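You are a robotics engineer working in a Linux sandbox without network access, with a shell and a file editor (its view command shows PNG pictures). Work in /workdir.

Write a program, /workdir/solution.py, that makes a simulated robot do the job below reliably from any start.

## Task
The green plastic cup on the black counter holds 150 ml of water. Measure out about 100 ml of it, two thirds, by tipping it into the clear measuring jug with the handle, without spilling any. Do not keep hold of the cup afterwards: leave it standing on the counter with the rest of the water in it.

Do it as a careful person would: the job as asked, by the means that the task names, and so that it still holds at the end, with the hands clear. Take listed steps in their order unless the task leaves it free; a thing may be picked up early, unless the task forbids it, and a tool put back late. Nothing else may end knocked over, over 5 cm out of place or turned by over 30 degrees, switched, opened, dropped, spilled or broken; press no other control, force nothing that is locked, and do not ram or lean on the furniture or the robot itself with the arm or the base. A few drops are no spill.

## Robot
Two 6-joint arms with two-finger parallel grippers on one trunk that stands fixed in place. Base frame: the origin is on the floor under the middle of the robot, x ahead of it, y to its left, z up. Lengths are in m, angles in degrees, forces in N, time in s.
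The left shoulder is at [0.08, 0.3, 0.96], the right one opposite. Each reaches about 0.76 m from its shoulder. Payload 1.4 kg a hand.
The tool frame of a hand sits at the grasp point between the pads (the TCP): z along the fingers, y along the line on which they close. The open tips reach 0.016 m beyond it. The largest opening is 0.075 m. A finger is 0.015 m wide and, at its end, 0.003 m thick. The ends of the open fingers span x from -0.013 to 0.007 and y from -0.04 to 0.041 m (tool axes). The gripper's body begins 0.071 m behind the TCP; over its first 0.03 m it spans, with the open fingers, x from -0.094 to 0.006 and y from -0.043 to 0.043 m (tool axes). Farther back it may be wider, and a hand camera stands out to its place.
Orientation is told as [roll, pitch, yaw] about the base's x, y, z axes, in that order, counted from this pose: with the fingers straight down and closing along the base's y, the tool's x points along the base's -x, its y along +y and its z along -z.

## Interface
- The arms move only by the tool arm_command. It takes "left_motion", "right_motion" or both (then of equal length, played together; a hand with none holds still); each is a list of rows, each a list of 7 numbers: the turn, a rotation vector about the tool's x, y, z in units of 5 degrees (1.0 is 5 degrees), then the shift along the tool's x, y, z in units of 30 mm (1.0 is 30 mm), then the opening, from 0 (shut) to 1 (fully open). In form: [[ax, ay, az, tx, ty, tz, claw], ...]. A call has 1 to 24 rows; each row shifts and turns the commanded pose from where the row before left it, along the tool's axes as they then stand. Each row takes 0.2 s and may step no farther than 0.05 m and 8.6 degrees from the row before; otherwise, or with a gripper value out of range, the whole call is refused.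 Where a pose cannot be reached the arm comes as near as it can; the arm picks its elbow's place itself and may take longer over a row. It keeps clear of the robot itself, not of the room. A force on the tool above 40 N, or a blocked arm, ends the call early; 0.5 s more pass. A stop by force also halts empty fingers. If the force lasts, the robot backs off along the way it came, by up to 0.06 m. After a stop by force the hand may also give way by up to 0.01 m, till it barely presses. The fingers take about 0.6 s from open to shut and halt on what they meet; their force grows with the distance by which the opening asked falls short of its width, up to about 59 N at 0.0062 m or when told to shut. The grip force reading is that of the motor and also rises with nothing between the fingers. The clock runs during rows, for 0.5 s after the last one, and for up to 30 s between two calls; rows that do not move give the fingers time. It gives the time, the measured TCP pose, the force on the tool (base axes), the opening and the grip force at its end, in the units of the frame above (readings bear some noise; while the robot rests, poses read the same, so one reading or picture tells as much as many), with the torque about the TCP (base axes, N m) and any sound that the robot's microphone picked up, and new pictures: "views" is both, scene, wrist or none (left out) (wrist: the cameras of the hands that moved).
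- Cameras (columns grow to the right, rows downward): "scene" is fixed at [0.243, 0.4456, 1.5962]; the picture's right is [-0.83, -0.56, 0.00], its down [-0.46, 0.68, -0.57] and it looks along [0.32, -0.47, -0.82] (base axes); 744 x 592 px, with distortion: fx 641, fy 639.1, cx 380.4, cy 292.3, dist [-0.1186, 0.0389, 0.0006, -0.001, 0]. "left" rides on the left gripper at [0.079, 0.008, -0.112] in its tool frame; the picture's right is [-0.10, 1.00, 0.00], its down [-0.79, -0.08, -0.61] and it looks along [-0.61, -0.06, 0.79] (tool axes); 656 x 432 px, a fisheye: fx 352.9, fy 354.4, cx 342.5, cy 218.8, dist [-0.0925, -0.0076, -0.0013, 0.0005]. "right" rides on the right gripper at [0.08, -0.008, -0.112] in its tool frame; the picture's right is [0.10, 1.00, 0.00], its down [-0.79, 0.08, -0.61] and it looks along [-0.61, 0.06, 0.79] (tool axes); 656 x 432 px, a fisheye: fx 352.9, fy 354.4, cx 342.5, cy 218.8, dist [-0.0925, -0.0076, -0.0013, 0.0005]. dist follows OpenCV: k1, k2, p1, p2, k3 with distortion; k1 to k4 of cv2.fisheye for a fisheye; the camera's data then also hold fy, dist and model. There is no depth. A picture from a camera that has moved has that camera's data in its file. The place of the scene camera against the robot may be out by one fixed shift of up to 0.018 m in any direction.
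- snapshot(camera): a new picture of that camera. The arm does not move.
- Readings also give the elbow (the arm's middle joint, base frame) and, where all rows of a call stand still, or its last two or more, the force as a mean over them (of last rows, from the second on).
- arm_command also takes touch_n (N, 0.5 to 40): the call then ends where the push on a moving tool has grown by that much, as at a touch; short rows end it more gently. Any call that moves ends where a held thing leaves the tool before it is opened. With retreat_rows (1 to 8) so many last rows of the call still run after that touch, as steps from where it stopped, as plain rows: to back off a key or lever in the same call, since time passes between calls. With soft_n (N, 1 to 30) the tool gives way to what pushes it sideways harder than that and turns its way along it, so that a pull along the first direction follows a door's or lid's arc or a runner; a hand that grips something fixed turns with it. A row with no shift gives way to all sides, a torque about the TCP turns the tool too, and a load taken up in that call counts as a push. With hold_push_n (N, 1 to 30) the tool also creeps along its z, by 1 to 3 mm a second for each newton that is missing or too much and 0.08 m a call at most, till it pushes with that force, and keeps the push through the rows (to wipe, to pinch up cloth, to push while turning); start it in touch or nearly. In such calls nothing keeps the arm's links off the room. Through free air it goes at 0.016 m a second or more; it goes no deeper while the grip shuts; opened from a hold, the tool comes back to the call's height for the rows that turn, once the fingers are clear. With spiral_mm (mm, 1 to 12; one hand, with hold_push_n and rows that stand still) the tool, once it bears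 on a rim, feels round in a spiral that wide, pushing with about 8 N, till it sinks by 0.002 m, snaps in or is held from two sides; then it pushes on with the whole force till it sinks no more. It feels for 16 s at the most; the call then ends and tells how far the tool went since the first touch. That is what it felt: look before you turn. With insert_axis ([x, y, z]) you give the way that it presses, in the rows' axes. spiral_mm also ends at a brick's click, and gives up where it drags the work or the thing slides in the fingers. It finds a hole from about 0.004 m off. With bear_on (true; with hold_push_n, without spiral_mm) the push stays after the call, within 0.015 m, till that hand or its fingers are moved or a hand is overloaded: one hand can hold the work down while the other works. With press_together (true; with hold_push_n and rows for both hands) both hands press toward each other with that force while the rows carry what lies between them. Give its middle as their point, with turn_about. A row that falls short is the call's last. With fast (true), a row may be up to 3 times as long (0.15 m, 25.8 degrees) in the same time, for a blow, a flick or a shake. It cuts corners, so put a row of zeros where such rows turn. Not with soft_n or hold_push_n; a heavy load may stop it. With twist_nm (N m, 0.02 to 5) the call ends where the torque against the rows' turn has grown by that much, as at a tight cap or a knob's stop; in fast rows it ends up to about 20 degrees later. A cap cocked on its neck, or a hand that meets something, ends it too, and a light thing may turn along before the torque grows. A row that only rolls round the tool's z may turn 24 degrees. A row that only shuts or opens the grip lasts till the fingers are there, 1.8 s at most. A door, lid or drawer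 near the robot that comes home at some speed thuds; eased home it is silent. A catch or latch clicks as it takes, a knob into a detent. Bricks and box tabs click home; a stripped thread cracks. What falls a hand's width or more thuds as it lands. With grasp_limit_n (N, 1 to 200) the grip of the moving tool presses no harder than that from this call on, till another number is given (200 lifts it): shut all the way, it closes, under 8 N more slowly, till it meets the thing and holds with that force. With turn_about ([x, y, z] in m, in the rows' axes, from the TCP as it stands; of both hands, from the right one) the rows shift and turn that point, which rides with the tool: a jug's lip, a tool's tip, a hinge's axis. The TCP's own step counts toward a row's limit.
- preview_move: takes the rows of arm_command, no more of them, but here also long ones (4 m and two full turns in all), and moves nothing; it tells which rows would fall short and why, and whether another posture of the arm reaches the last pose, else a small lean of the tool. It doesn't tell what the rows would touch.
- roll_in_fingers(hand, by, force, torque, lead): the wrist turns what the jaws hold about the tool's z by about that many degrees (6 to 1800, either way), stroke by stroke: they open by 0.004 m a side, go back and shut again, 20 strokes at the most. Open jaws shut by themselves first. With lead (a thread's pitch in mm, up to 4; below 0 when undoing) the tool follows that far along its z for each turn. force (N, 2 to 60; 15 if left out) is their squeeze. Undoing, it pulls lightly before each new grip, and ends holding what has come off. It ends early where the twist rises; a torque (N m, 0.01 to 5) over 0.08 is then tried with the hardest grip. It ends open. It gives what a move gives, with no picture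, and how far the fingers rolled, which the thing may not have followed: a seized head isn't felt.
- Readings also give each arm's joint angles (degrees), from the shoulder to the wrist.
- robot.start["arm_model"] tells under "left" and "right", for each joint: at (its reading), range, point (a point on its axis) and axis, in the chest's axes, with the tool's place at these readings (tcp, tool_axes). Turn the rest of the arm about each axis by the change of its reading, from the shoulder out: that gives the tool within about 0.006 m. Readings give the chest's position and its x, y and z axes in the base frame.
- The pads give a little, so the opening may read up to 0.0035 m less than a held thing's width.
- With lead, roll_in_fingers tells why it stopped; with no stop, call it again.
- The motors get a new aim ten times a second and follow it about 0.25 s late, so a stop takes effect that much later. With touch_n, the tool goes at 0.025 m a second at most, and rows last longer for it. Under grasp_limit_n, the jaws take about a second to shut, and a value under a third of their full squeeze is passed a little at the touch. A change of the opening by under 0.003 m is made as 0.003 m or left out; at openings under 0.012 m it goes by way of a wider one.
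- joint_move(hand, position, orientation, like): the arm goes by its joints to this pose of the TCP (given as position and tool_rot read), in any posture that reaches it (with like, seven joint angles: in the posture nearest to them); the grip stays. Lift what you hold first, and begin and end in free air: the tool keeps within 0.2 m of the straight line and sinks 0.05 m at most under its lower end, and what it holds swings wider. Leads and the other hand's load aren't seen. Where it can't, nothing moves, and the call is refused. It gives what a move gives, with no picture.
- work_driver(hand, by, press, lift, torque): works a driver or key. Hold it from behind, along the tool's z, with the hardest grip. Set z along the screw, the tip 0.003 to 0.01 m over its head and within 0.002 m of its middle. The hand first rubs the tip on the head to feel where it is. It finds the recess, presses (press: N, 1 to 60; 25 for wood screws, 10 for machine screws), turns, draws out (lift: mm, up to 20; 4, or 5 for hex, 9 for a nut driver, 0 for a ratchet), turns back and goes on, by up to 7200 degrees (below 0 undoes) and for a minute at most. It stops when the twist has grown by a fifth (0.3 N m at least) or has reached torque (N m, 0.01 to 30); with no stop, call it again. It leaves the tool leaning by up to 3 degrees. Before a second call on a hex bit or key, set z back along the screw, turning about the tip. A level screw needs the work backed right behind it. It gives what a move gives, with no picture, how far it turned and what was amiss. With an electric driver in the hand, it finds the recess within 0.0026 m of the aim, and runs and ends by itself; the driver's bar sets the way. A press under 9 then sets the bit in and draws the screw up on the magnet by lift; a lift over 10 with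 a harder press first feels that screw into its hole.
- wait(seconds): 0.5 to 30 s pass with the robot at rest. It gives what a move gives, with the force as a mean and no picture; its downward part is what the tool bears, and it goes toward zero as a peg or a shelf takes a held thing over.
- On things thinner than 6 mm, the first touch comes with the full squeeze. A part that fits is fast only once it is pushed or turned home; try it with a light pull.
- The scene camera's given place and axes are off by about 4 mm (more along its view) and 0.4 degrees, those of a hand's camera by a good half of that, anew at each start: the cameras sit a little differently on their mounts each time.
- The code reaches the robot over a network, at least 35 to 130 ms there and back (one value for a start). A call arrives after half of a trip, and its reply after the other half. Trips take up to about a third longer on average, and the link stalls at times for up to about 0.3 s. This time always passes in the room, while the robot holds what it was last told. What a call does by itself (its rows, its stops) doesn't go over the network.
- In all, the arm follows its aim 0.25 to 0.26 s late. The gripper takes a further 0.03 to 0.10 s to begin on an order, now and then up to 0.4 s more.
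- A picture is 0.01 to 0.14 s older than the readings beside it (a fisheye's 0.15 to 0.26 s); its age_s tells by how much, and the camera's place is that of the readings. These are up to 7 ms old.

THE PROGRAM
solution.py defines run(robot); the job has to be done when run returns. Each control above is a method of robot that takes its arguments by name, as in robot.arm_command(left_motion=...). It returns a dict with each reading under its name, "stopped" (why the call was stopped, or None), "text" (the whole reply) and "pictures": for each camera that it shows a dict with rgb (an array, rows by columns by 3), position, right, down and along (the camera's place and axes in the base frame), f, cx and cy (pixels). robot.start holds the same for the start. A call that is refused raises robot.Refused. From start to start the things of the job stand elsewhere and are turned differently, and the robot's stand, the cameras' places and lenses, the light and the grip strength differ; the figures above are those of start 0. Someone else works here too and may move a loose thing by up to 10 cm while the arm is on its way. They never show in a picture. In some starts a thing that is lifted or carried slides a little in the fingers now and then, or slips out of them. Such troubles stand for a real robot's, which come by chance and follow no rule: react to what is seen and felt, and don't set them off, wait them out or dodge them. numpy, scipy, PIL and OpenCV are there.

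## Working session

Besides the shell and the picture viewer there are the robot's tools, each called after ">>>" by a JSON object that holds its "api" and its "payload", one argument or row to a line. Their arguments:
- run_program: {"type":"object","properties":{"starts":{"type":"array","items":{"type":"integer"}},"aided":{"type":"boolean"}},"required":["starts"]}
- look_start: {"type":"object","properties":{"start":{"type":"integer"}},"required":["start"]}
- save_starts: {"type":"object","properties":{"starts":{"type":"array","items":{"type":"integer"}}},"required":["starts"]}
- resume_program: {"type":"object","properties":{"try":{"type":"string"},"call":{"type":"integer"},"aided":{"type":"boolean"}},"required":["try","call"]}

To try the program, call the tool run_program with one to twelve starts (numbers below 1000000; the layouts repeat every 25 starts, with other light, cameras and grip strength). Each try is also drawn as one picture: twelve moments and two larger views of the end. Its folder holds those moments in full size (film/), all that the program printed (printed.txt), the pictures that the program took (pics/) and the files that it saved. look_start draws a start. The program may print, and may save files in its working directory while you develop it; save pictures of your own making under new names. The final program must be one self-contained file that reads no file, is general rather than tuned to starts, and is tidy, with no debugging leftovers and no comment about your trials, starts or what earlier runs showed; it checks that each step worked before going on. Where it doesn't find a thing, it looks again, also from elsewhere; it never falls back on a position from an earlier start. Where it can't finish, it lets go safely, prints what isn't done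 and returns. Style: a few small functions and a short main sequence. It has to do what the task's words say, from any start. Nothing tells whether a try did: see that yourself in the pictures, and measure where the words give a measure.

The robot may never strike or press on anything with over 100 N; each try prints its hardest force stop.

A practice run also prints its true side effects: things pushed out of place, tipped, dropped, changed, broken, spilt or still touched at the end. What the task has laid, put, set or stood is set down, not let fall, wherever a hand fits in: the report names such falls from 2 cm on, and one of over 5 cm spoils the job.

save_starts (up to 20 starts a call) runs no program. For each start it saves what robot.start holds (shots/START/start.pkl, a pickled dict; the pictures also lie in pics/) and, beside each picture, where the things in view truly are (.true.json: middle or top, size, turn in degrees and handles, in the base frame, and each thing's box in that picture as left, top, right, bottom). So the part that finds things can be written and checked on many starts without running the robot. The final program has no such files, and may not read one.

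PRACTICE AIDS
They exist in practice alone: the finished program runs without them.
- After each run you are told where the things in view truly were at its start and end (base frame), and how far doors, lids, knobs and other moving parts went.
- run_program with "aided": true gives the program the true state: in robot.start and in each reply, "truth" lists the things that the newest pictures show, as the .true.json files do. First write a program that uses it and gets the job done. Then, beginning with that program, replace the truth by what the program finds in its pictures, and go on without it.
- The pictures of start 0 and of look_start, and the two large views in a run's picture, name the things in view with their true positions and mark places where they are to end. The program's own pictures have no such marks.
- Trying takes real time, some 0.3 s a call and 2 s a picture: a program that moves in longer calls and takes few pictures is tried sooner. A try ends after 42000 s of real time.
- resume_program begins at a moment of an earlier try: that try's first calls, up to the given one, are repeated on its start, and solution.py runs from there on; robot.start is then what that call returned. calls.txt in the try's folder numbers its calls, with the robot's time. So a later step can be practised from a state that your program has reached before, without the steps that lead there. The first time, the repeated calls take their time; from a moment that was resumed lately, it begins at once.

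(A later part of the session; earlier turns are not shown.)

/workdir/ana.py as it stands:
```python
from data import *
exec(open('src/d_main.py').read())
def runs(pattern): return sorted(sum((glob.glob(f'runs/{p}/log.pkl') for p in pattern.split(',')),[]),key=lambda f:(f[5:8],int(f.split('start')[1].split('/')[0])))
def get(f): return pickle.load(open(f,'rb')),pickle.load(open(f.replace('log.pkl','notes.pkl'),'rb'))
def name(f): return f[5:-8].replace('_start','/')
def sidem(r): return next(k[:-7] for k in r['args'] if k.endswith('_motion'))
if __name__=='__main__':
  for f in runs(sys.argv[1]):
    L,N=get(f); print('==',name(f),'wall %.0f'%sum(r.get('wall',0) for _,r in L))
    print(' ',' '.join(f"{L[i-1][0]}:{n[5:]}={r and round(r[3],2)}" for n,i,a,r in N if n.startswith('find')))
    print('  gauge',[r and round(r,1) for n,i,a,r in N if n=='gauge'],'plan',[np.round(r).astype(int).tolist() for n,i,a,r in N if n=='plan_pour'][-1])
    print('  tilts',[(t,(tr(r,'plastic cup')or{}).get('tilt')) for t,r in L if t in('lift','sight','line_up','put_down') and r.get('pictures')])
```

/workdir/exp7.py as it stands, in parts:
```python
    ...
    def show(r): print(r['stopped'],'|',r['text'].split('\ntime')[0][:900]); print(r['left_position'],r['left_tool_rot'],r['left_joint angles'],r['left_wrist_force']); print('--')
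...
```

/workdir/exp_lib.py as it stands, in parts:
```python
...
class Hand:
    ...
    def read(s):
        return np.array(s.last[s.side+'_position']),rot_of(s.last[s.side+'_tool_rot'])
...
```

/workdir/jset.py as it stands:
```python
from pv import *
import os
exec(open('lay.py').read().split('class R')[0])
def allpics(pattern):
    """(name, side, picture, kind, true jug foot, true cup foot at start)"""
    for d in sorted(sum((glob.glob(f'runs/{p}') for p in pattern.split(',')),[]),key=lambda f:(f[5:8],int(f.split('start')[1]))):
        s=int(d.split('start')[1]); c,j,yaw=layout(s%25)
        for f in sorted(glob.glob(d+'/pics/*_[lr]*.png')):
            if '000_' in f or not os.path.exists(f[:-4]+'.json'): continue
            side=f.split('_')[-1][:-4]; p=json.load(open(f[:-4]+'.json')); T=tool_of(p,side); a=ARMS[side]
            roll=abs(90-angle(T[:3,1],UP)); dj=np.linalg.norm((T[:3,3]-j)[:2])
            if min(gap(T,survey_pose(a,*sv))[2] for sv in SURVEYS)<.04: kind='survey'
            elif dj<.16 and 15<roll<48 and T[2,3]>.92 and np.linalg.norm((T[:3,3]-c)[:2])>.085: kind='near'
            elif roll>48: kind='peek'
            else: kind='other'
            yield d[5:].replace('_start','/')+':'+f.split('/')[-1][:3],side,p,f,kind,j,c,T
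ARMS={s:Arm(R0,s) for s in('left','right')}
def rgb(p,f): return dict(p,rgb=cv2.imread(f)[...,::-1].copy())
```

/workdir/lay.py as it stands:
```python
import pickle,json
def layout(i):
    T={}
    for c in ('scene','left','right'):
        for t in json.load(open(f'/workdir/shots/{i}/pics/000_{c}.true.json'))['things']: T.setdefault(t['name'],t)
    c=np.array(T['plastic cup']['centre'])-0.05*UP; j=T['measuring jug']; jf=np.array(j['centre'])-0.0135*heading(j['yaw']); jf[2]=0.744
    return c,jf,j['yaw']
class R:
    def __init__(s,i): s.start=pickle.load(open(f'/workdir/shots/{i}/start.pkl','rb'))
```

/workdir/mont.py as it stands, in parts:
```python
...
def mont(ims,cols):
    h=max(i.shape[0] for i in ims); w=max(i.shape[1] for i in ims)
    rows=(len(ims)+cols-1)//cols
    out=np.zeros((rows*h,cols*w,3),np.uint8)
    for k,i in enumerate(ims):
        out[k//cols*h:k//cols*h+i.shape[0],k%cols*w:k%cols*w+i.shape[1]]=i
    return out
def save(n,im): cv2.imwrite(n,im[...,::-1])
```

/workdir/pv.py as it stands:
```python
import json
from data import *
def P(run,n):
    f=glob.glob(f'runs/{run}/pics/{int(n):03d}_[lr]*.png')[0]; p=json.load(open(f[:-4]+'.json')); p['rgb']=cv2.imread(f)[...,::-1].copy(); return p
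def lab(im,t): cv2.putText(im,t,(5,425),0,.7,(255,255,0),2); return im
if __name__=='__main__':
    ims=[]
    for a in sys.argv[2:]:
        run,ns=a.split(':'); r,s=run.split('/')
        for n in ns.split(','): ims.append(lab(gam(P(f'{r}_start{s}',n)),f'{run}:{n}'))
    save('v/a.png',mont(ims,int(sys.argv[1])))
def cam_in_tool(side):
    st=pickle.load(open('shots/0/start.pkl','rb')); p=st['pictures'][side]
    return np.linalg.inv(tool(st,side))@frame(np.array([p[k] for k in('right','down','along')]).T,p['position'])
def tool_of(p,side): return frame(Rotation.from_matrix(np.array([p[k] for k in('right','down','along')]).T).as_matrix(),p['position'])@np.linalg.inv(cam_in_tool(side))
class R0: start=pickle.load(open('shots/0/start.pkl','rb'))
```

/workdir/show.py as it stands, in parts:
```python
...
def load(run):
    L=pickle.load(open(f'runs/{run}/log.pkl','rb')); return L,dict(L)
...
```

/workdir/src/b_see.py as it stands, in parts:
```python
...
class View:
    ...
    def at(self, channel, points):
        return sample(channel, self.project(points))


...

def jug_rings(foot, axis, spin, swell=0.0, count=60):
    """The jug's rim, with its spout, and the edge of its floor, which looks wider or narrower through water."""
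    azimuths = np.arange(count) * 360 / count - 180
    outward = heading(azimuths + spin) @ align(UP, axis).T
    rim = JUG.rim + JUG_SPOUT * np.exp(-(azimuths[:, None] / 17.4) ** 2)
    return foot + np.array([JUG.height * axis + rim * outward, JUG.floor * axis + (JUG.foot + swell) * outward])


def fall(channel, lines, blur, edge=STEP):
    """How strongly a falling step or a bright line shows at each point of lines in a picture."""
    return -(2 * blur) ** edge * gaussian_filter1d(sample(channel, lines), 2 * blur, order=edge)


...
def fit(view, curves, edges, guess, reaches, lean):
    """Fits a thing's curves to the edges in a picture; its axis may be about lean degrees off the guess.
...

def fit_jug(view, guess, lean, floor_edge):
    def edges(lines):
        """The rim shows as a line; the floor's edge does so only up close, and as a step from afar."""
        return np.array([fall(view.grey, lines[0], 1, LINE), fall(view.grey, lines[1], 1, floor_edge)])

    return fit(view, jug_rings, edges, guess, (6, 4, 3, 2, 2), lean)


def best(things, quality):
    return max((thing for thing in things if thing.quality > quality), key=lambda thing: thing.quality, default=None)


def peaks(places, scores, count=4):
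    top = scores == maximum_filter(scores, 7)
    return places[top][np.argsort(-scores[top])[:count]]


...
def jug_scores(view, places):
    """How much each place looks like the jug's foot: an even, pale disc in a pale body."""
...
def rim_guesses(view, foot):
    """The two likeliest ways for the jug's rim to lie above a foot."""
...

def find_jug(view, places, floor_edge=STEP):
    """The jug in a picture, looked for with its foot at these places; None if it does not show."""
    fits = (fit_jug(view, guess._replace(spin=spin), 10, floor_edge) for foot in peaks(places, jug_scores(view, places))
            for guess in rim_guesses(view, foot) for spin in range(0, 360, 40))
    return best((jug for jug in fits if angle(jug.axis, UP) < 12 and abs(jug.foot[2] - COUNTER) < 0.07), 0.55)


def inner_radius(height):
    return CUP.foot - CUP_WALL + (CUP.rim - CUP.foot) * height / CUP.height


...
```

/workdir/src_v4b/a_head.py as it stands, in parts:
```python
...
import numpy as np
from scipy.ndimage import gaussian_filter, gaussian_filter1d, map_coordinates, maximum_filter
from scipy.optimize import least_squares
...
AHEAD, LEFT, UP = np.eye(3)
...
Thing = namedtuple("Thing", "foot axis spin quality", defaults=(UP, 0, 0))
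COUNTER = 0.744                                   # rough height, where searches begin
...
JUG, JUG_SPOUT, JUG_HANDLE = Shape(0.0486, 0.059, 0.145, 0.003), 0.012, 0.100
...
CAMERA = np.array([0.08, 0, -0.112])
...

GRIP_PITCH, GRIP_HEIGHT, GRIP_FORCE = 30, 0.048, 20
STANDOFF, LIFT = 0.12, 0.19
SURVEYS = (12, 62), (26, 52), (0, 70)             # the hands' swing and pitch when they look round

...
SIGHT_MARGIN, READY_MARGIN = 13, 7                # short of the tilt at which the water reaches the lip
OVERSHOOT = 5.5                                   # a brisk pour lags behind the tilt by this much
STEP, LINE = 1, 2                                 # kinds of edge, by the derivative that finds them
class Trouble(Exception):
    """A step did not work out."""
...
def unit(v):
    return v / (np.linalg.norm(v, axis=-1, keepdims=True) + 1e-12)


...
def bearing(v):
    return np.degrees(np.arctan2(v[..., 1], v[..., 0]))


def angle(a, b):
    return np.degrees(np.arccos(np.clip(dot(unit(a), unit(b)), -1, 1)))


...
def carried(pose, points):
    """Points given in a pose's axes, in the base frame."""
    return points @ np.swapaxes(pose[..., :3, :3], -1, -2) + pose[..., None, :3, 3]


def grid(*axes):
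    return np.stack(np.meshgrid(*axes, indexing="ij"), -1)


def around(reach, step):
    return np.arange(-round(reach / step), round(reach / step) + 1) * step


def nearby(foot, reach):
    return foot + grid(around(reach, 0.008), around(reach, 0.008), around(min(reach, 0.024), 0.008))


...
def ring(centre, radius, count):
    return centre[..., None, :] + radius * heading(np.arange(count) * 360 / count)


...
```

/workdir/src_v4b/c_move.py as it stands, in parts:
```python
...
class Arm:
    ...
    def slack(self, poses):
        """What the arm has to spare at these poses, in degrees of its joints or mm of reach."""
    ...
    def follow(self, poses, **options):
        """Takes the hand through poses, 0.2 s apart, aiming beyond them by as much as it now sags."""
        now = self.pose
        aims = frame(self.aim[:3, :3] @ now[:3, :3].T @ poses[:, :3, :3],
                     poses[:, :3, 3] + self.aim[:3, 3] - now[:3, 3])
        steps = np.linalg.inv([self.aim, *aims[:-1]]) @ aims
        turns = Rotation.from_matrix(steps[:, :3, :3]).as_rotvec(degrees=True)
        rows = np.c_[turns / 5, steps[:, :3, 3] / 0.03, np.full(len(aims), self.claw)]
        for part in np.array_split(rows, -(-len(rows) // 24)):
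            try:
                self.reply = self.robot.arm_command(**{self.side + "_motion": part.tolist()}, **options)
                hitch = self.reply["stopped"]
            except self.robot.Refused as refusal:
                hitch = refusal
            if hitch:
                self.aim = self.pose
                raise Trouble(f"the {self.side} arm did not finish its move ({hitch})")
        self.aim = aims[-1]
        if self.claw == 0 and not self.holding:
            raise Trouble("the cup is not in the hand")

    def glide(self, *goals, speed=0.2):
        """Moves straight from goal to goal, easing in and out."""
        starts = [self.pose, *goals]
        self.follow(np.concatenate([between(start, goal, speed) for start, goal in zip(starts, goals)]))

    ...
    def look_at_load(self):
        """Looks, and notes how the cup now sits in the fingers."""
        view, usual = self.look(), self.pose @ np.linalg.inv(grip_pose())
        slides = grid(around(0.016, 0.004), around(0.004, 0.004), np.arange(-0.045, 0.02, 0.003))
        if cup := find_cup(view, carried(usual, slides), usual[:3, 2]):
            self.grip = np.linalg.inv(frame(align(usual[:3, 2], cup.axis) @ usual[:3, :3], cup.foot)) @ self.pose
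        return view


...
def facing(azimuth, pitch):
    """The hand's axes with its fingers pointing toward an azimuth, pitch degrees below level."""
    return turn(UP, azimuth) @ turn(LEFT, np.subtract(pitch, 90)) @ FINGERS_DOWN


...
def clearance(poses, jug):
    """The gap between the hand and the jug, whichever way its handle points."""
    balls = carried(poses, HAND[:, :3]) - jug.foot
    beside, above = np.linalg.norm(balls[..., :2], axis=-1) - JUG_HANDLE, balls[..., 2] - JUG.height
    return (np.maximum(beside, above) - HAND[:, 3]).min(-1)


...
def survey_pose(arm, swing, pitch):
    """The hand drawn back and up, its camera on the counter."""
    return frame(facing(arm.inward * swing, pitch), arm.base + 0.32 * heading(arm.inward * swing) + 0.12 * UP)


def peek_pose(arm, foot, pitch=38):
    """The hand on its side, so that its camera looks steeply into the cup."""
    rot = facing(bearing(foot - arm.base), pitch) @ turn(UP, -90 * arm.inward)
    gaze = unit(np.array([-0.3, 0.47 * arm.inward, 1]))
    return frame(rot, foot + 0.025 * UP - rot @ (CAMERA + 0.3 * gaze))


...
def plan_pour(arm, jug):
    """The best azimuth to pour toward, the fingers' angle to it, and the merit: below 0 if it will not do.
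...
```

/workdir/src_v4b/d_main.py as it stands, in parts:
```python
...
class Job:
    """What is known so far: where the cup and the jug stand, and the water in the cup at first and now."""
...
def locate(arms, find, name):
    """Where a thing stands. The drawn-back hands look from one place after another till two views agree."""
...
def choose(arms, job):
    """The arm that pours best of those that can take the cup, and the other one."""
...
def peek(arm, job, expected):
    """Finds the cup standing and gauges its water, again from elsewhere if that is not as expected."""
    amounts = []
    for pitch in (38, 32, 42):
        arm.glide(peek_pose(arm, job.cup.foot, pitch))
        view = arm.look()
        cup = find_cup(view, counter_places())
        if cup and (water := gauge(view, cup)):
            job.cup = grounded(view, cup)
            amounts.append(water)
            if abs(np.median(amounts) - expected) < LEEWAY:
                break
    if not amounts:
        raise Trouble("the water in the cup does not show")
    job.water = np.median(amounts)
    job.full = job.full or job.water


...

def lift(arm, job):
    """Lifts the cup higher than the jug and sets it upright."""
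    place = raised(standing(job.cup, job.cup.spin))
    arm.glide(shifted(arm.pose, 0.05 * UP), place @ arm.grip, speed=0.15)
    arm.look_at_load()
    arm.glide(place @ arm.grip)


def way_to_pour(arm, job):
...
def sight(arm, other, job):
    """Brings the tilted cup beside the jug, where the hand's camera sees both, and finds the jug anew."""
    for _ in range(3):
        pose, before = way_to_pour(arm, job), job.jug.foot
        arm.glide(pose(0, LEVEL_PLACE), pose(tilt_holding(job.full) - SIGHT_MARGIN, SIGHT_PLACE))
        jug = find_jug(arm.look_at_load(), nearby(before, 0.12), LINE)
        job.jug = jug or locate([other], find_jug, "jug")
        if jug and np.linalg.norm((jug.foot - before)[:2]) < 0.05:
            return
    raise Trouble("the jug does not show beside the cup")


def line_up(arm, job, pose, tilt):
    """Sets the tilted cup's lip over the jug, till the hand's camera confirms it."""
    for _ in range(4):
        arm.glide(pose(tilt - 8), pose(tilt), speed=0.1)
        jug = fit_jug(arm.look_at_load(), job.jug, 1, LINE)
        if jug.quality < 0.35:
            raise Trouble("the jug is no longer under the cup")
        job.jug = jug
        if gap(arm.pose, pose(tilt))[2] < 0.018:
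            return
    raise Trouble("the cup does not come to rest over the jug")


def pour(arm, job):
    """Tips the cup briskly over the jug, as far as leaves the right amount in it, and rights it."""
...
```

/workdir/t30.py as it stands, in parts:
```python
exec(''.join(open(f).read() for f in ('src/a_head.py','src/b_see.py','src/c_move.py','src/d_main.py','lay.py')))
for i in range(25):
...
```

```bash
cd /workdir && sed -n '/=====/,$p' runs/013_start116/printed.txt | cut -c1-700; python - <<'E'
from jset import *
from ana import runs,get
import re
for f in sorted(glob.glob('runs/0*/log.pkl')):
    L=pickle.load(open(f,'rb'))
    for i,(t,r) in enumerate(L):
        if isinstance(r,dict) and 'out of reach' in r.get('text',''): print(f,i,t,r['text'].split('\ntime')[0][:300])
a=ARMS['left']
for sv in (*SURVEYS,(0,66),(0,62),(-15,62),(-25,62),(-30,55)): print(sv,a.slack(survey_pose(a,*sv)[None]).round(1),survey_pose(a,*sv)[:3,3].round(3))
E
```

```text
=====
None | time: 81.0
left_position: [0.4954, -0.158, 1.0043]
left_tool_rot: [51.1, -28.6, -117.3]
left_wrist_force: [-3.3, 5.8, -1.2]
left_mean force: [-4.45, 5.4, -1.57]
left_wrist_torque: [-0.05, -0.03, -0.01]
left_width: 0.075
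left_grasp_force: 0.2
left_joint angles: [50.0, 41.0, 0.0, 63.1, 19.5, 91.3, -54.1]
left_elbow: [0.1841, 0.1521, 1.1589]
right_position: [0.3724, -0.233, 1.082]
right_tool_rot: [-0.2, -28.3, 12.1]
right_wrist_force: [1.2, -0.9, 0.7]
right_mean force: [1.09, -0.28, 0.45]
right_wrist_torque: [0.01, 0.0, 0.0]
right_width: 0.075
right_grasp_force: 0.1
right_joint angles: [12.2, -2.4, 0.0, 85.0, 69.1, 90.2, 0.1]
right_elbow: [0.069, -0.298, 1.224]
left joints allow a turn about the tool's z of: [60.0, -170.0]
chest position: [-0.0, 0.0001, 0.96]
chest axes: [[1.0, 0.0, 0.0], [0.0, 1.0, 0.0], [0.0, 0.0, 1.0]]
[0.4954, -0.158, 1.0043] [51.1, -28.6, -117.3] [50.0, 41.0, 0.0, 63.1, 19.5, 91.3, -54.1] [-3.3, 5.8, -1.2]
--
None | time: 81.8
left_position: [0.4962, -0.1591, 1.0059]
left_tool_rot: [52.0, -27.2, -118.5]
left_wrist_force: [1.6, -0.8, 1.2]
left_wrist_torque: [-0.03, 0.07, 0.0]
left_width: 0.075
left_grasp_force: 0.1
left_joint angles: [50.2, 41.0, 0.0, 63.1, 19.2, 91.7, -55.8]
left_elbow: [0.1841, 0.151, 1.1589]
left hand out of reach, approached as far as the arm can: row 1 (row 1: the arm would meet the other arm; short by 0.0 m and 3.0 degrees)
right_position: [0.3724, -0.233, 1.082]
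right_tool_rot: [-0.2, -28.3, 12.1]
right_wrist_force: [0.9, -0.5, -0.8]
right_wrist_torque: [0.03, 0.0, 0.02]
right_width: 0.075
right_grasp_force: 0.0
right_joint angles: [12.2, -2.4, 0.0, 85.0, 69.1, 90.2, 0.1]
right_elbow: [0.069, -0.298, 1.224]
left joints allow a turn about the tool's z of: [60.0, -170.0]
chest position: [-0.0, 0.0001, 0.96]
chest axes: [[1.0, 0.0, 0.0], [0.0, 1.0, 0.0], [0.0, 0.0, 1.0]]
[0.4962, -0.1591, 1.0059] [52.0, -27.2, -118.5] [50.2, 41.0, 0.0, 63.1, 19.2, 91.7, -55.8] [1.6, -0.8, 1.2]
--
None | time: 82.8
left_position: [0.4961, -0.1592, 1.0057]
left_tool_rot: [52.0, -27.2, -118.5]
left_wrist_force: [0.9, -0.8, 1.1]
left_mean force: [1.01, -0.71, 1.3]
left_wrist_torque: [-0.01, 0.11, 0.0]
left_width: 0.075
left_grasp_force: 0.1
left_joint angles: [50.2, 41.0, 0.0, 63.1, 19.2, 91.7, -55.8]
left_elbow: [0.1841, 0.151, 1.1589]
right_position: [0.3724, -0.233, 1.082]
right_tool_rot: [-0.2, -28.3, 12.1]
right_wrist_force: [1.1, -0.6, 0.4]
right_mean force: [1.41, 0.09, 0.39]
right_wrist_torque: [0.04, 0.0, 0.03]
right_width: 0.075
right_grasp_force: 0.0
right_joint angles: [12.2, -2.4, 0.0, 85.0, 69.1, 90.2, 0.1]
right_elbow: [0.069, -0.298, 1.224]
left joints allow a turn about the tool's z of: [60.0, -170.0]
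chest position: [-0.0, 0.0001, 0.96]
chest axes: [[1.0, 0.0, 0.0], [0.0, 1.0, 0.0], [0.0, 0.0, 1.0]]
[0.4961, -0.1592, 1.0057] [52.0, -27.2, -118.5] [50.2, 41.0, 0.0, 63.1, 19.2, 91.7, -55.8] [0.9, -0.8, 1.1]
--
None | time: 84.2
left_position: [0.4928, -0.1602, 1.0053]
left_tool_rot: [42.9, -41.5, -102.7]
left_wrist_force: [-3.0, 1.8, -0.6]
left_wrist_torque: [0.06, -0.04, 0.02]
left_width: 0.075
left_grasp_force: 0.1
left_joint angles: [49.4, 42.4, 0.0, 58.8, 22.1, 91.0, -36.9]
left_elbow: [0.1889, 0.15, 1.1551]
right_position: [0.3724, -0.233, 1.082]
right_tool_rot: [-0.2, -28.3, 12.1]
right_wrist_force: [1.9, -0.3, -0.2]
right_wrist_torque: [0.03, 0.03, -0.02]
right_width: 0.075
right_grasp_force: 0.0
right_joint angles: [12.2, -2.4, 0.0, 85.0, 69.1, 90.2, 0.1]
right_elbow: [0.069, -0.298, 1.224]
left joints allow a turn about the tool's z of: [80.0, -150.0]
chest position: [-0.0, 0.0001, 0.96]
chest axes: [[1.0, 0.0, 0.0], [0.0, 1.0, 0.0], [0.0, 0.0, 1.0]]
[0.4928, -0.1602, 1.0053] [42.9, -41.5, -102.7] [49.4, 42.4, 0.0, 58.8, 22.1, 91.0, -36.9] [-3.0, 1.8, -0.6]
--
None | time: 85.5
left_position: [0.4929, -0.1601, 1.0052]
left_tool_rot: [42.9, -41.5, -102.7]
left_wrist_force: [-3.8, 3.4, -0.8]
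left_wrist_torque: [-0.02, -0.04, 0.01]
left_width: 0.075
left_grasp_force: 0.1
left_joint angles: [49.4, 42.4, 0.0, 58.8, 22.1, 91.0, -36.9]
left_elbow: [0.1889, 0.15, 1.1551]
right_position: [0.3971, -0.3542, 1.0834]
right_tool_rot: [-0.4, -28.8, 11.7]
right_wrist_force: [-5.2, 1.3, -5.1]
right_wrist_torque: [-0.03, -0.04, -0.09]
right_width: 0.075
right_grasp_force: 0.1
right_joint angles: [-11.7, 3.1, 0.0, 79.1, 70.9, 79.3, -20.8]
right_elbow: [0.094, -0.3071, 1.2241]
right joints allow a turn about the tool's z of: [140.0, -100.0]
chest position: [-0.0, 0.0001, 0.96]
chest axes: [[1.0, 0.0, 0.0], [0.0, 1.0, 0.0], [0.0, 0.0, 1.0]]
[0.4929, -0.1601, 1.0052] [42.9, -41.5, -102.7] [49.4, 42.4, 0.0, 58.8, 22.1, 91.0, -36.9] [-3.8, 3.4, -0.8]
--
None | time: 86.5
left_position: [0.4929, -0.1601, 1.0052]
left_tool_rot: [42.9, -41.5, -102.7]
left_wrist_force: [-3.4, 3.5, -0.9]
left_mean force: [-3.7, 3.8, -1.05]
left_wrist_torque: [0.03, -0.05, 0.03]
left_width: 0.075
left_grasp_force: 0.1
left_joint angles: [49.4, 42.4, 0.0, 58.8, 22.1, 91.0, -36.9]
left_elbow: [0.1889, 0.15, 1.1551]
right_position: [0.3971, -0.3543, 1.0835]
right_tool_rot: [-0.4, -28.8, 11.7]
right_wrist_force: [-3.7, 1.6, -3.0]
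right_mean force: [-3.36, 0.91, -3.41]
right_wrist_torque: [-0.02, -0.03, -0.07]
right_width: 0.075
right_grasp_force: 0.1
right_joint angles: [-11.7, 3.1, 0.0, 79.1, 70.9, 79.4, -20.8]
right_elbow: [0.094, -0.3071, 1.2241]
left joints allow a turn about the tool's z of: [80.0, -150.0]
chest position: [-0.0, 0.0001, 0.96]
chest axes: [[1.0, 0.0, 0.0], [0.0, 1.0, 0.0], [0.0, 0.0, 1.0]]
[0.4929, -0.1601, 1.0052] [42.9, -41.5, -102.7] [49.4, 42.4, 0.0, 58.8, 22.1, 91.0, -36.9] [-3.4, 3.5, -0.9]
--
stopped in row 11 (left hand): the force on the tool passed its limit at 45 N (the readings are from after the stop); the commanded pose is now the measured one | time: 89.2
left_position: [0.6008, -0.0921, 0.7914]
left_tool_rot: [42.1, -42.0, -102.1]
left_wrist_force: [1.2, -1.2, 0.4]
left_wrist_torque: [0.02, -0.08, -0.01]
left_width: 0.075
left_grasp_force: 0.0
left_joint angles: [35.9, 65.5, 0.0, 65.5, -6.9, 79.4, -43.7]
left_elbow: [0.271, 0.1481, 1.069]
right_position: [0.397, -0.3541, 1.0835]
right_tool_rot: [-0.4, -28.8, 11.7]
right_wrist_force: [0.2, -0.6, 0.4]
right_wrist_torque: [-0.05, 0.0, 0.0]
right_width: 0.075
right_grasp_force: 0.0
right_joint angles: [-11.7, 3.1, 0.0, 79.1, 70.9, 79.4, -20.7]
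right_elbow: [0.094, -0.3071, 1.2241]
left joints allow a turn about the tool's z of: [70.0, -160.0]
chest position: [-0.0, 0.0001, 0.96]
chest axes: [[1.0, 0.0, 0.0], [0.0, 1.0, 0.0], [0.0, 0.0, 1.0]]
stops so far: 1, the hardest at 45 N
stopped in row 11 (left hand): the force on the tool passed its limit at 45 N (the readings are from aft
[0.6008, -0.0921, 0.7914] [42.1, -42.0, -102.1] [35.9, 65.5, 0.0, 65.5, -6.9, 79.4, -43.7] [1.2, -1.2, 0.4]
--
None | time: 90.2
left_position: [0.6007, -0.0923, 0.7913]
left_tool_rot: [42.1, -42.0, -102.1]
left_wrist_force: [0.6, -1.5, -0.3]
left_mean force: [1.67, -0.91, 0.03]
left_wrist_torque: [0.0, 0.02, 0.01]
left_width: 0.075
left_grasp_force: 0.0
left_joint angles: [35.9, 65.5, 0.0, 65.5, -6.9, 79.4, -43.8]
left_elbow: [0.2707, 0.147, 1.0691]
right_position: [0.397, -0.3541, 1.0835]
right_tool_rot: [-0.4, -28.8, 11.7]
right_wrist_force: [-0.3, -0.6, 0.6]
right_mean force: [0.07, 0.02, 0.16]
right_wrist_torque: [-0.01, -0.02, -0.01]
right_width: 0.075
right_grasp_force: 0.0
right_joint angles: [-11.7, 3.1, 0.0, 79.0, 70.9, 79.4, -20.7]
right_elbow: [0.094, -0.3071, 1.2241]
left joints allow a turn about the tool's z of: [70.0, -160.0]
chest position: [-0.0, 0.0001, 0.96]
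chest axes: [[1.0, 0.0, 0.0], [0.0, 1.0, 0.0], [0.0, 0.0, 1.0]]
stops so far: 1, the hardest at 45 N
[0.6007, -0.0923, 0.7913] [42.1, -42.0, -102.1] [35.9, 65.5, 0.0, 65.5, -6.9, 79.4, -43.8] [0.6, -1.5, -0.3]
--
None | time: 91.2
left_position: [0.5757, -0.1149, 0.8376]
left_tool_rot: [41.5, -41.7, -101.9]
left_wrist_force: [7.6, -6.0, -2.7]
left_wrist_torque: [-0.04, -0.1, -0.09]
left_width: 0.075
left_grasp_force: 0.1
left_joint angles: [39.4, 58.9, 0.0, 66.8, -1.4, 82.1, -42.0]
left_elbow: [0.2499, 0.1439, 1.0961]
right_position: [0.397, -0.3541, 1.0835]
right_tool_rot: [-0.4, -28.8, 11.7]
right_wrist_force: [0.7, -0.6, 0.5]
right_wrist_torque: [0.03, 0.03, -0.02]
right_width: 0.075
right_grasp_force: 0.1
right_joint angles: [-11.7, 3.1, 0.0, 79.1, 70.9, 79.4, -20.7]
right_elbow: [0.094, -0.3071, 1.2241]
left joints allow a turn about the tool's z of: [70.0, -160.0]
chest position: [-0.0, 0.0001, 0.96]
chest axes: [[1.0, 0.0, 0.0], [0.0, 1.0, 0.0], [0.0, 0.0, 1.0]]
stops so far: 1, the hardest at 45 N
[0.5757, -0.1149, 0.8376] [41.5, -41.7, -101.9] [39.4, 58.9, 0.0, 66.8, -1.4, 82.1, -42.0] [7.6, -6.0, -2.7]
--
runs/003_start2/log.pkl 6 look2 time: 12.3
left_position: [0.5057, 0.0442, 1.0334]
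left_tool_rot: [0.0, -29.1, -29.9]
left_wrist_force: [-7.6, 3.3, -3.4]
left_wrist_torque: [-0.43, -0.68, 0.02]
left_width: 0.0749
left_grasp_force: 0.0
left_joint angles: [29.8, 50.6, 0.0, 20.3, 80.1, 89.9, -0.1]
left_elbow: [0.254, 0.189, 1.1281]
l
(12, 62) [11.1] [0.373 0.233 1.08 ]
(26, 52) [23.8] [0.348 0.16  1.08 ]
(0, 70) [0.8] [0.38 0.3  1.08]
(0, 66) [6.] [0.38 0.3  1.08]
(0, 62) [11.1] [0.38 0.3  1.08]
(-15, 62) [11.1] [0.369 0.383 1.08 ]
(-25, 62) [11.1] [0.35  0.435 1.08 ]
(-30, 55) [20.] [0.337 0.46  1.08 ]
```

```bash
cd /workdir && cat > t43.py <<'E'
from jset import *
exec(open('src/d_main.py').read())
arms=[ARMS['right'],ARMS['left']]
for i in range(25):
    c,j,yaw=layout(i); job=Job(); job.cup=Thing(c); job.jug=Thing(j)
    a,o=choose(arms,job); out=[]
    for pitch in (38,40,42,44,46):
        T=peek_pose(a,c,pitch); eye=carried(T,CAMERA[None])[0]; d=eye-(c+.025*UP)
        out.append(f'{a.slack(T[None])[0]:5.0f}/{clearance(T[None],job.jug)[0]*1000:4.0f}')
    print(i,a.side,c[:2].round(2),j[:2].round(2),'sep %.2f'%np.linalg.norm((c-j)[:2]),*out,'pour %.0f'%plan_pour(a,job.jug)[2])
for pitch in (32,38,40,42,44,46):
    T=peek_pose(a,c,pitch); eye=carried(T,CAMERA[None])[0]; d=eye-(c+.025*UP); print(pitch,90-angle(d,UP),T[2,3]-.744)
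E
python t43.py; python - <<'E'
from pv import *
save('v/a.png',mont([cv2.resize(cv2.imread(f'shots/{i}/pics/000_scene.png')[...,::-1],None,fx=.6,fy=.6) for i in (1,5,10,14,16,21)],3))
E
```

```text
0 left [ 0.56 -0.11] [0.67 0.16] sep 0.29    23/ 110    23/ 115    24/ 119    24/ 123    24/ 126 pour 46
1 right [ 0.68 -0.12] [0.57 0.18] sep 0.32    23/ 140    23/ 142    24/ 144    24/ 141    24/ 139 pour -15
2 right [ 0.61 -0.23] [ 0.59 -0.02] sep 0.20    24/  76    24/  71    24/  66    24/  67    24/  70 pour 47
3 left [ 0.52 -0.16] [0.62 0.21] sep 0.39    23/ 145    23/ 147    23/ 150    24/ 153    24/ 156 pour 47
4 right [ 0.62 -0.27] [0.59 0.11] sep 0.39    24/ 194    24/ 193    24/ 191    24/ 190    24/ 190 pour 19
5 right [ 0.62 -0.25] [0.54 0.06] sep 0.32    24/ 128    24/ 125    24/ 123    24/ 121    24/ 120 pour 47
6 right [ 0.64 -0.2 ] [0.63 0.  ] sep 0.21    24/  85    24/  80    24/  75    24/  69    24/  71 pour 44
7 right [ 0.6  -0.21] [0.61 0.05] sep 0.27    24/ 130    24/ 127    24/ 124    24/ 121    24/ 118 pour 35
8 left [ 0.58 -0.14] [0.57 0.15] sep 0.29    23/ 110    23/ 115    23/ 119    20/ 123     6/ 126 pour 47
9 left [ 0.57 -0.14] [0.52 0.16] sep 0.30    23/ 107    23/ 110    23/ 113    23/ 116    13/ 120 pour 47
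10 left [ 0.51 -0.14] [0.53 0.16] sep 0.30    23/ 110    24/ 115    24/ 119    24/ 123    24/ 126 pour 47
11 right [ 0.6  -0.23] [0.56 0.05] sep 0.28    24/ 124    24/ 120    24/ 117    24/ 113    24/ 110 pour 47
12 left [ 0.56 -0.14] [0.68 0.26] sep 0.42    23/ 186    23/ 187    23/ 189    23/ 191    18/ 193 pour 47
13 left [ 0.58 -0.14] [0.58 0.17] sep 0.31    23/ 110    23/ 115    23/ 119    19/ 123     5/ 126 pour 47
14 left [ 0.5  -0.18] [0.61 0.16] sep 0.35    23/ 110    23/ 115    23/ 119    24/ 123    24/ 126 pour 47
15 right [ 0.58 -0.17] [0.62 0.03] sep 0.20    24/  93    24/  89    24/  86    25/  85    25/  84 pour 43
16 left [ 0.55 -0.2 ] [0.47 0.15] sep 0.35    23/ 110    23/ 115    19/ 119     4/ 123   -10/ 126 pour 47
17 left [ 0.51 -0.09] [0.64 0.13] sep 0.26    24/ 110    24/ 115    24/ 119    24/ 123    24/ 126 pour 47
18 right [ 0.64 -0.17] [ 0.62 -0.02] sep 0.15    24/  41    24/  44    24/  47    24/  48    24/  47 pour 47
19 left [ 0.56 -0.14] [0.51 0.21] sep 0.36    23/ 110    23/ 115    23/ 119    23/ 123    18/ 126 pour 47
20 left [ 0.62 -0.06] [0.57 0.16] sep 0.23    23/  57    23/  58    23/  63    23/  67    21/  71 pour 47
21 left [ 0.58 -0.12] [0.66 0.1 ] sep 0.23    23/ 108    23/ 108    23/ 109    23/ 109    18/ 110 pour 46
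22 left [ 0.66 -0.07] [0.55 0.23] sep 0.32    23/ 110    23/ 115    10/ 119    -4/ 123   -18/ 126 pour 47
23 left [ 0.57 -0.01] [0.64 0.27] sep 0.29    24/ 110    24/ 115    24/ 119    24/ 123    24/ 126 pour 47
24 right [ 0.56 -0.19] [0.48 0.01] sep 0.22    25/  53    25/  58    25/  63    25/  65    25/  63 pour 47
32 54.18957034430241 0.20893623979730958
38 59.45154163465562 0.21440579406977645
40 61.148642615177835 0.21577013937493206
42 62.808264263521195 0.2169020606511467
44 64.42306418707435 0.21780017882670433
46 65.98395560878046 0.21846339968295236
```

View /workdir/v/a.png

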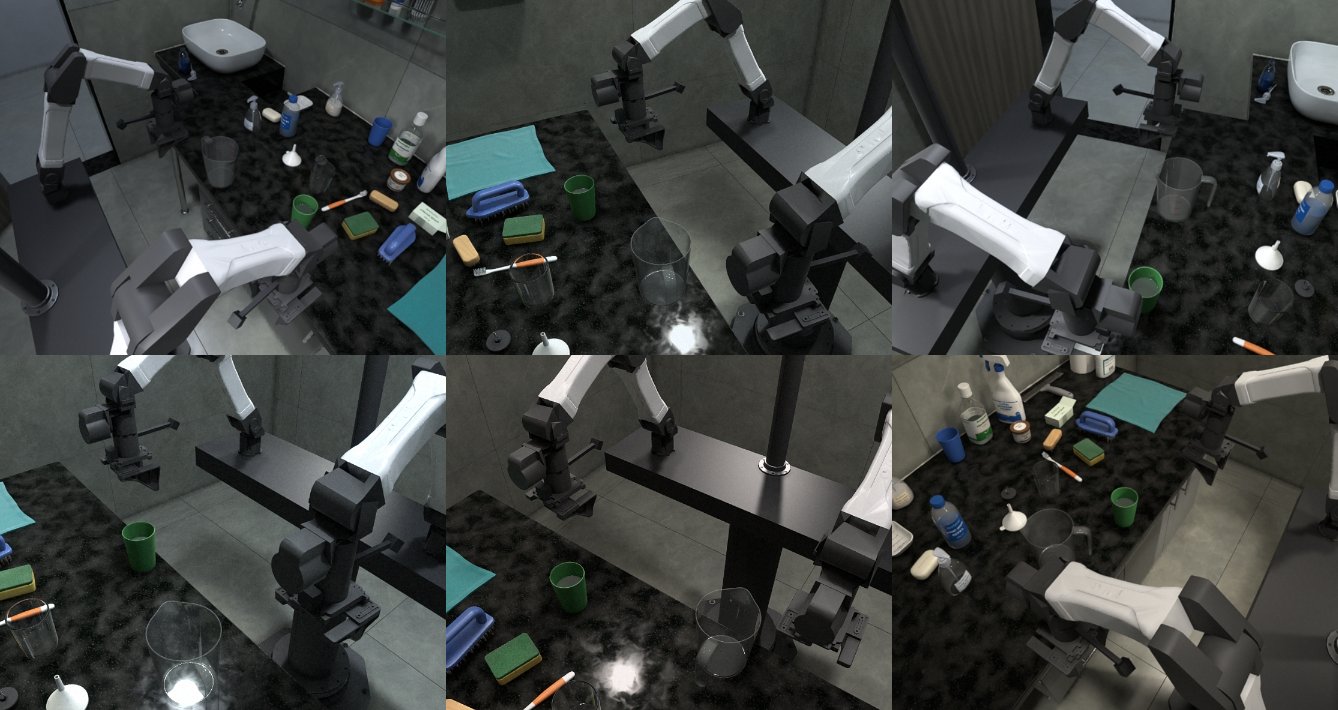

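```bash
cd /workdir && python - <<'E'
def sub(f,*pairs):
    s=open(f).read()
    for a,b in pairs:
        assert s.count(a)==1,(f,a,s.count(a))
        s=s.replace(a,b)
    open(f,'w').write(s)
sub('src/a_head.py',
 ("from scipy.ndimage import gaussian_filter, gaussian_filter1d, map_coordinates, maximum_filter","from scipy.ndimage import gaussian_filter, gaussian_filter1d, grey_opening, map_coordinates, maximum_filter"),
 ("GRIP_PITCH, GRIP_HEIGHT, GRIP_FORCE = 30, 0.048, 20","GRIP_PITCH, GRIP_HEIGHT, GRIP_FORCE, MOST_SLIDE = 30, 0.048, 20, 0.028"),
 ("SURVEYS = (12, 62), (26, 52), (0, 70)             # the hands' swing and pitch when they look round",
  "\n# A hand's inward swing and pitch: to look round, to look into the cup, and to be out of the way.\nSURVEYS, PEEKS, PARKED = [(12, 62), (26, 52), (0, 66)], [(0, 40), (10, 42), (-8, 40)], (-15, 62)"),
 ("OVERSHOOT = 5.5 ","OVERSHOOT = 5.9 "))
s=open('src/b_see.py').read()
a=s.index('def fit_jug('); b=s.index('def best(')
s=s[:a]+'''def fit_jug(view, guess, lean, close):
    def rings(foot, axis, spin, swell):
        return jug_rings(foot, axis, spin, close * (swell - 0.001))

    def edges(lines):
        """The rim shows as a line; the floor's edge does so only up close, and as a step from afar."""
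        return np.array([fall(view.grey, lines[0], 1, LINE), fall(view.grey, lines[1], 1, LINE if close else STEP)])

    return fit(view, rings, edges, guess, (6, 4, 3, 2, 2), lean)


'''+s[b:]
a=s.index('def find_jug('); b=s.index('def inner_radius(')
s=s[:a]+'''def upright_jugs(view, guesses, close):
    """The jug fitted from each guess, with its spout every way round, wherever it comes to stand on the counter."""
    fits = (fit_jug(view, guess._replace(spin=spin), 10, close) for guess in guesses for spin in range(0, 360, 40))
    return (jug for jug in fits if angle(jug.axis, UP) < 12 and abs(jug.foot[2] - COUNTER) < 0.07)


def find_jug(view, places):
    """The jug in a picture from afar, looked for with its foot at these places; None if it does not show."""
    scores = jug_scores(view, places)
    guesses = rim_guesses(view, peaks(places, scores)[0]) if scores.max() > 0.15 else []
    return best(upright_jugs(view, guesses, close=False), 0.3)


def find_jug_below(view, foot):
    """The jug in a picture from just above it, by its thin, bright rings; None if it does not show near that foot."""
    def shine(centres, radius):
        return view.at(lines, ring(centres, radius, 32)).mean(-1)

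    grey = gaussian_filter(view.grey, 0.6)
    lines = gaussian_filter(maximum_filter(np.clip(15 * (grey - grey_opening(grey, 5)) / (grey + 30), 0, 1), 3), 1)
    lines -= gaussian_filter(lines, 6)
    tops = foot + grid(around(0.12, 0.003), around(0.12, 0.003), JUG.height + around(0.032, 0.008))
    axes = unit(grid(around(0.12, 0.01), around(0.12, 0.01), [1])).reshape(-1, 3)
    guesses = []
    for top in peaks(tops, shine(tops, JUG.rim), 3):
        axis = axes[shine(top - (JUG.height - JUG.floor) * axes, JUG.foot - 0.001).argmax()]
        guesses.append(Thing(top - JUG.height * axis, axis))
    return best(upright_jugs(view, guesses, close=True), 0.45)


'''+s[b:]
s=s.replace("def jug_rings(foot, axis, spin, swell=0.0, count=60):","def jug_rings(foot, axis, spin, swell=0.0, count=60):")
open('src/b_see.py','w').write(s)
sub('src/c_move.py',
 ('''hitch = self.reply["stopped"]''','''hitch = self.reply["stopped"] or ("out of reach" in self.reply["text"] and "it fell short")'''),
 ("grid(around(0.016, 0.004), around(0.004, 0.004), np.arange(-0.045, 0.02, 0.003))","grid(np.arange(-0.016, 0.03, 0.004), around(0.004, 0.004), np.arange(-0.054, 0.02, 0.003))"),
 ('''def peek_pose(arm, foot, pitch=38):''','''def peek_pose(arm, foot, swing, pitch):'''),
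 ('''rot = facing(bearing(foot - arm.base), pitch) @''','''rot = facing(bearing(foot - arm.base) + arm.inward * swing, pitch) @'''))
sub('src/d_main.py',
 ('''    for pitch in (38, 32, 42):
        arm.glide(peek_pose(arm, job.cup.foot, pitch))''','''    for swing, pitch in PEEKS:
        arm.glide(peek_pose(arm, job.cup.foot, swing, pitch))'''),
 ('''def lift(arm, job):''','''def check_load(arm):
    """A picture of the cup in the hand, which has to sit well enough to pour."""
    view = arm.look_at_load()
    if abs(arm.grip[2, 3] - GRIP_HEIGHT) > MOST_SLIDE:
        raise Trouble("the cup has slid in the fingers")
    return view


def lift(arm, job):'''),
 ('''    arm.look_at_load()
    arm.glide(place @ arm.grip)

''','''    check_load(arm)
    arm.glide(place @ arm.grip)

'''),
 ('''        jug = find_jug(arm.look_at_load(), nearby(before, 0.12), LINE)
        job.jug = jug or locate([other], find_jug, "jug")
        if jug and np.linalg.norm((jug.foot - before)[:2]) < 0.05:
            return
''','''        jug = find_jug_below(check_load(arm), before)
        job.jug = jug or locate([other], find_jug, "jug")
        if jug and np.linalg.norm((jug.foot - before)[:2]) < 0.05:
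            return
'''),
 ("fit_jug(arm.look_at_load(), job.jug, 1, LINE)","fit_jug(check_load(arm), job.jug, 1, close=True)"))
E
cat > t43.py <<'E'
from jset import *
exec(open('src/d_main.py').read())
arms=[ARMS['right'],ARMS['left']]
V=[(0,40),(10,42),(-8,40),(-10,42),(10,40),(-15,44)]
for i in range(25):
    c,j,yaw=layout(i); job=Job(); job.cup=Thing(c); job.jug=Thing(j)
    a,o=choose(arms,job); out=[]
    for sw,pitch in V:
        T=peek_pose(a,c,sw,pitch)
        out.append(f'{a.slack(T[None])[0]:5.0f}/{clearance(T[None],job.jug)[0]*1000:4.0f}')
    print(i,a.side,c[:2].round(2),j[:2].round(2),*out)
E
python t43.py
```

```text
0 left [ 0.56 -0.11] [0.67 0.16]    23/ 115    15/ 119    30/ 115    32/ 119    15/ 115    32/ 123
1 right [ 0.68 -0.12] [0.57 0.18]    23/ 142    15/ 144    30/ 126    32/ 119    15/ 142    27/ 107
2 right [ 0.61 -0.23] [ 0.59 -0.02]    24/  71    15/  90    32/  58    34/  61    15/  93    38/  51
3 left [ 0.52 -0.16] [0.62 0.21]    23/ 147    15/ 137    30/ 163    32/ 167    15/ 132    25/ 177
4 right [ 0.62 -0.27] [0.59 0.11]    24/ 193    15/ 203    31/ 183    33/ 182    15/ 206    38/ 172
5 right [ 0.62 -0.25] [0.54 0.06]    24/ 125    15/ 144    31/ 105    33/ 100    15/ 142    38/  89
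6 right [ 0.64 -0.2 ] [0.63 0.  ]    24/  80    15/  92    31/  60    33/  63    15/  94    38/  57
7 right [ 0.6  -0.21] [0.61 0.05]    24/ 127    15/ 131    32/ 120    34/ 110    15/ 136    39/  94
8 left [ 0.58 -0.14] [0.57 0.15]    23/ 115    15/ 103    30/ 115    20/ 119    15/ 100    -2/ 123
9 left [ 0.57 -0.14] [0.52 0.16]    23/ 110    15/  93    30/ 115    27/ 119    15/  89     5/ 123
10 left [ 0.51 -0.14] [0.53 0.16]    24/ 115    15/ 108    30/ 115    32/ 119    15/ 105    37/ 123
11 right [ 0.6  -0.23] [0.56 0.05]    24/ 120    15/ 138    32/  99    34/  91    15/ 140    39/  77
12 left [ 0.56 -0.14] [0.68 0.26]    23/ 187    15/ 173    30/ 204    32/ 208    15/ 170    10/ 217
13 left [ 0.58 -0.14] [0.58 0.17]    23/ 115    15/ 119    30/ 115    20/ 119    15/ 115    -3/ 123
14 left [ 0.5  -0.18] [0.61 0.16]    23/ 115    15/ 119    30/ 128    32/ 132    15/ 115    25/ 141
15 right [ 0.58 -0.17] [0.62 0.03]    24/  89    15/  86    32/  88    34/  86    15/  91    39/  68
16 left [ 0.55 -0.2 ] [0.47 0.15]    23/ 115    15/ 119    22/ 115     5/ 119    15/ 115   -17/ 123
17 left [ 0.51 -0.09] [0.64 0.13]    24/ 115    15/ 119    31/ 115    33/ 119    15/ 115    38/ 123
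18 right [ 0.64 -0.17] [ 0.62 -0.02]    24/  44    15/  47    31/  44    33/  42    15/  51    38/  37
19 left [ 0.56 -0.14] [0.51 0.21]    23/ 115    15/ 119    30/ 115    32/ 119    15/ 115    10/ 123
20 left [ 0.62 -0.06] [0.57 0.16]    23/  58    15/  63    30/  76    32/  81    15/  58    13/  91
21 left [ 0.58 -0.12] [0.66 0.1 ]    23/ 108    15/  97    30/ 115    32/ 118    15/  98    10/ 120
22 left [ 0.66 -0.07] [0.55 0.23]    23/ 115    15/ 113    13/ 115    -3/ 119    15/ 108   -26/ 123
23 left [ 0.57 -0.01] [0.64 0.27]    24/ 115    15/ 119    31/ 115    33/ 119    15/ 115    38/ 123
24 right [ 0.56 -0.19] [0.48 0.01]    25/  58    15/  65    32/  54    34/  50    15/  69    39/  50
```

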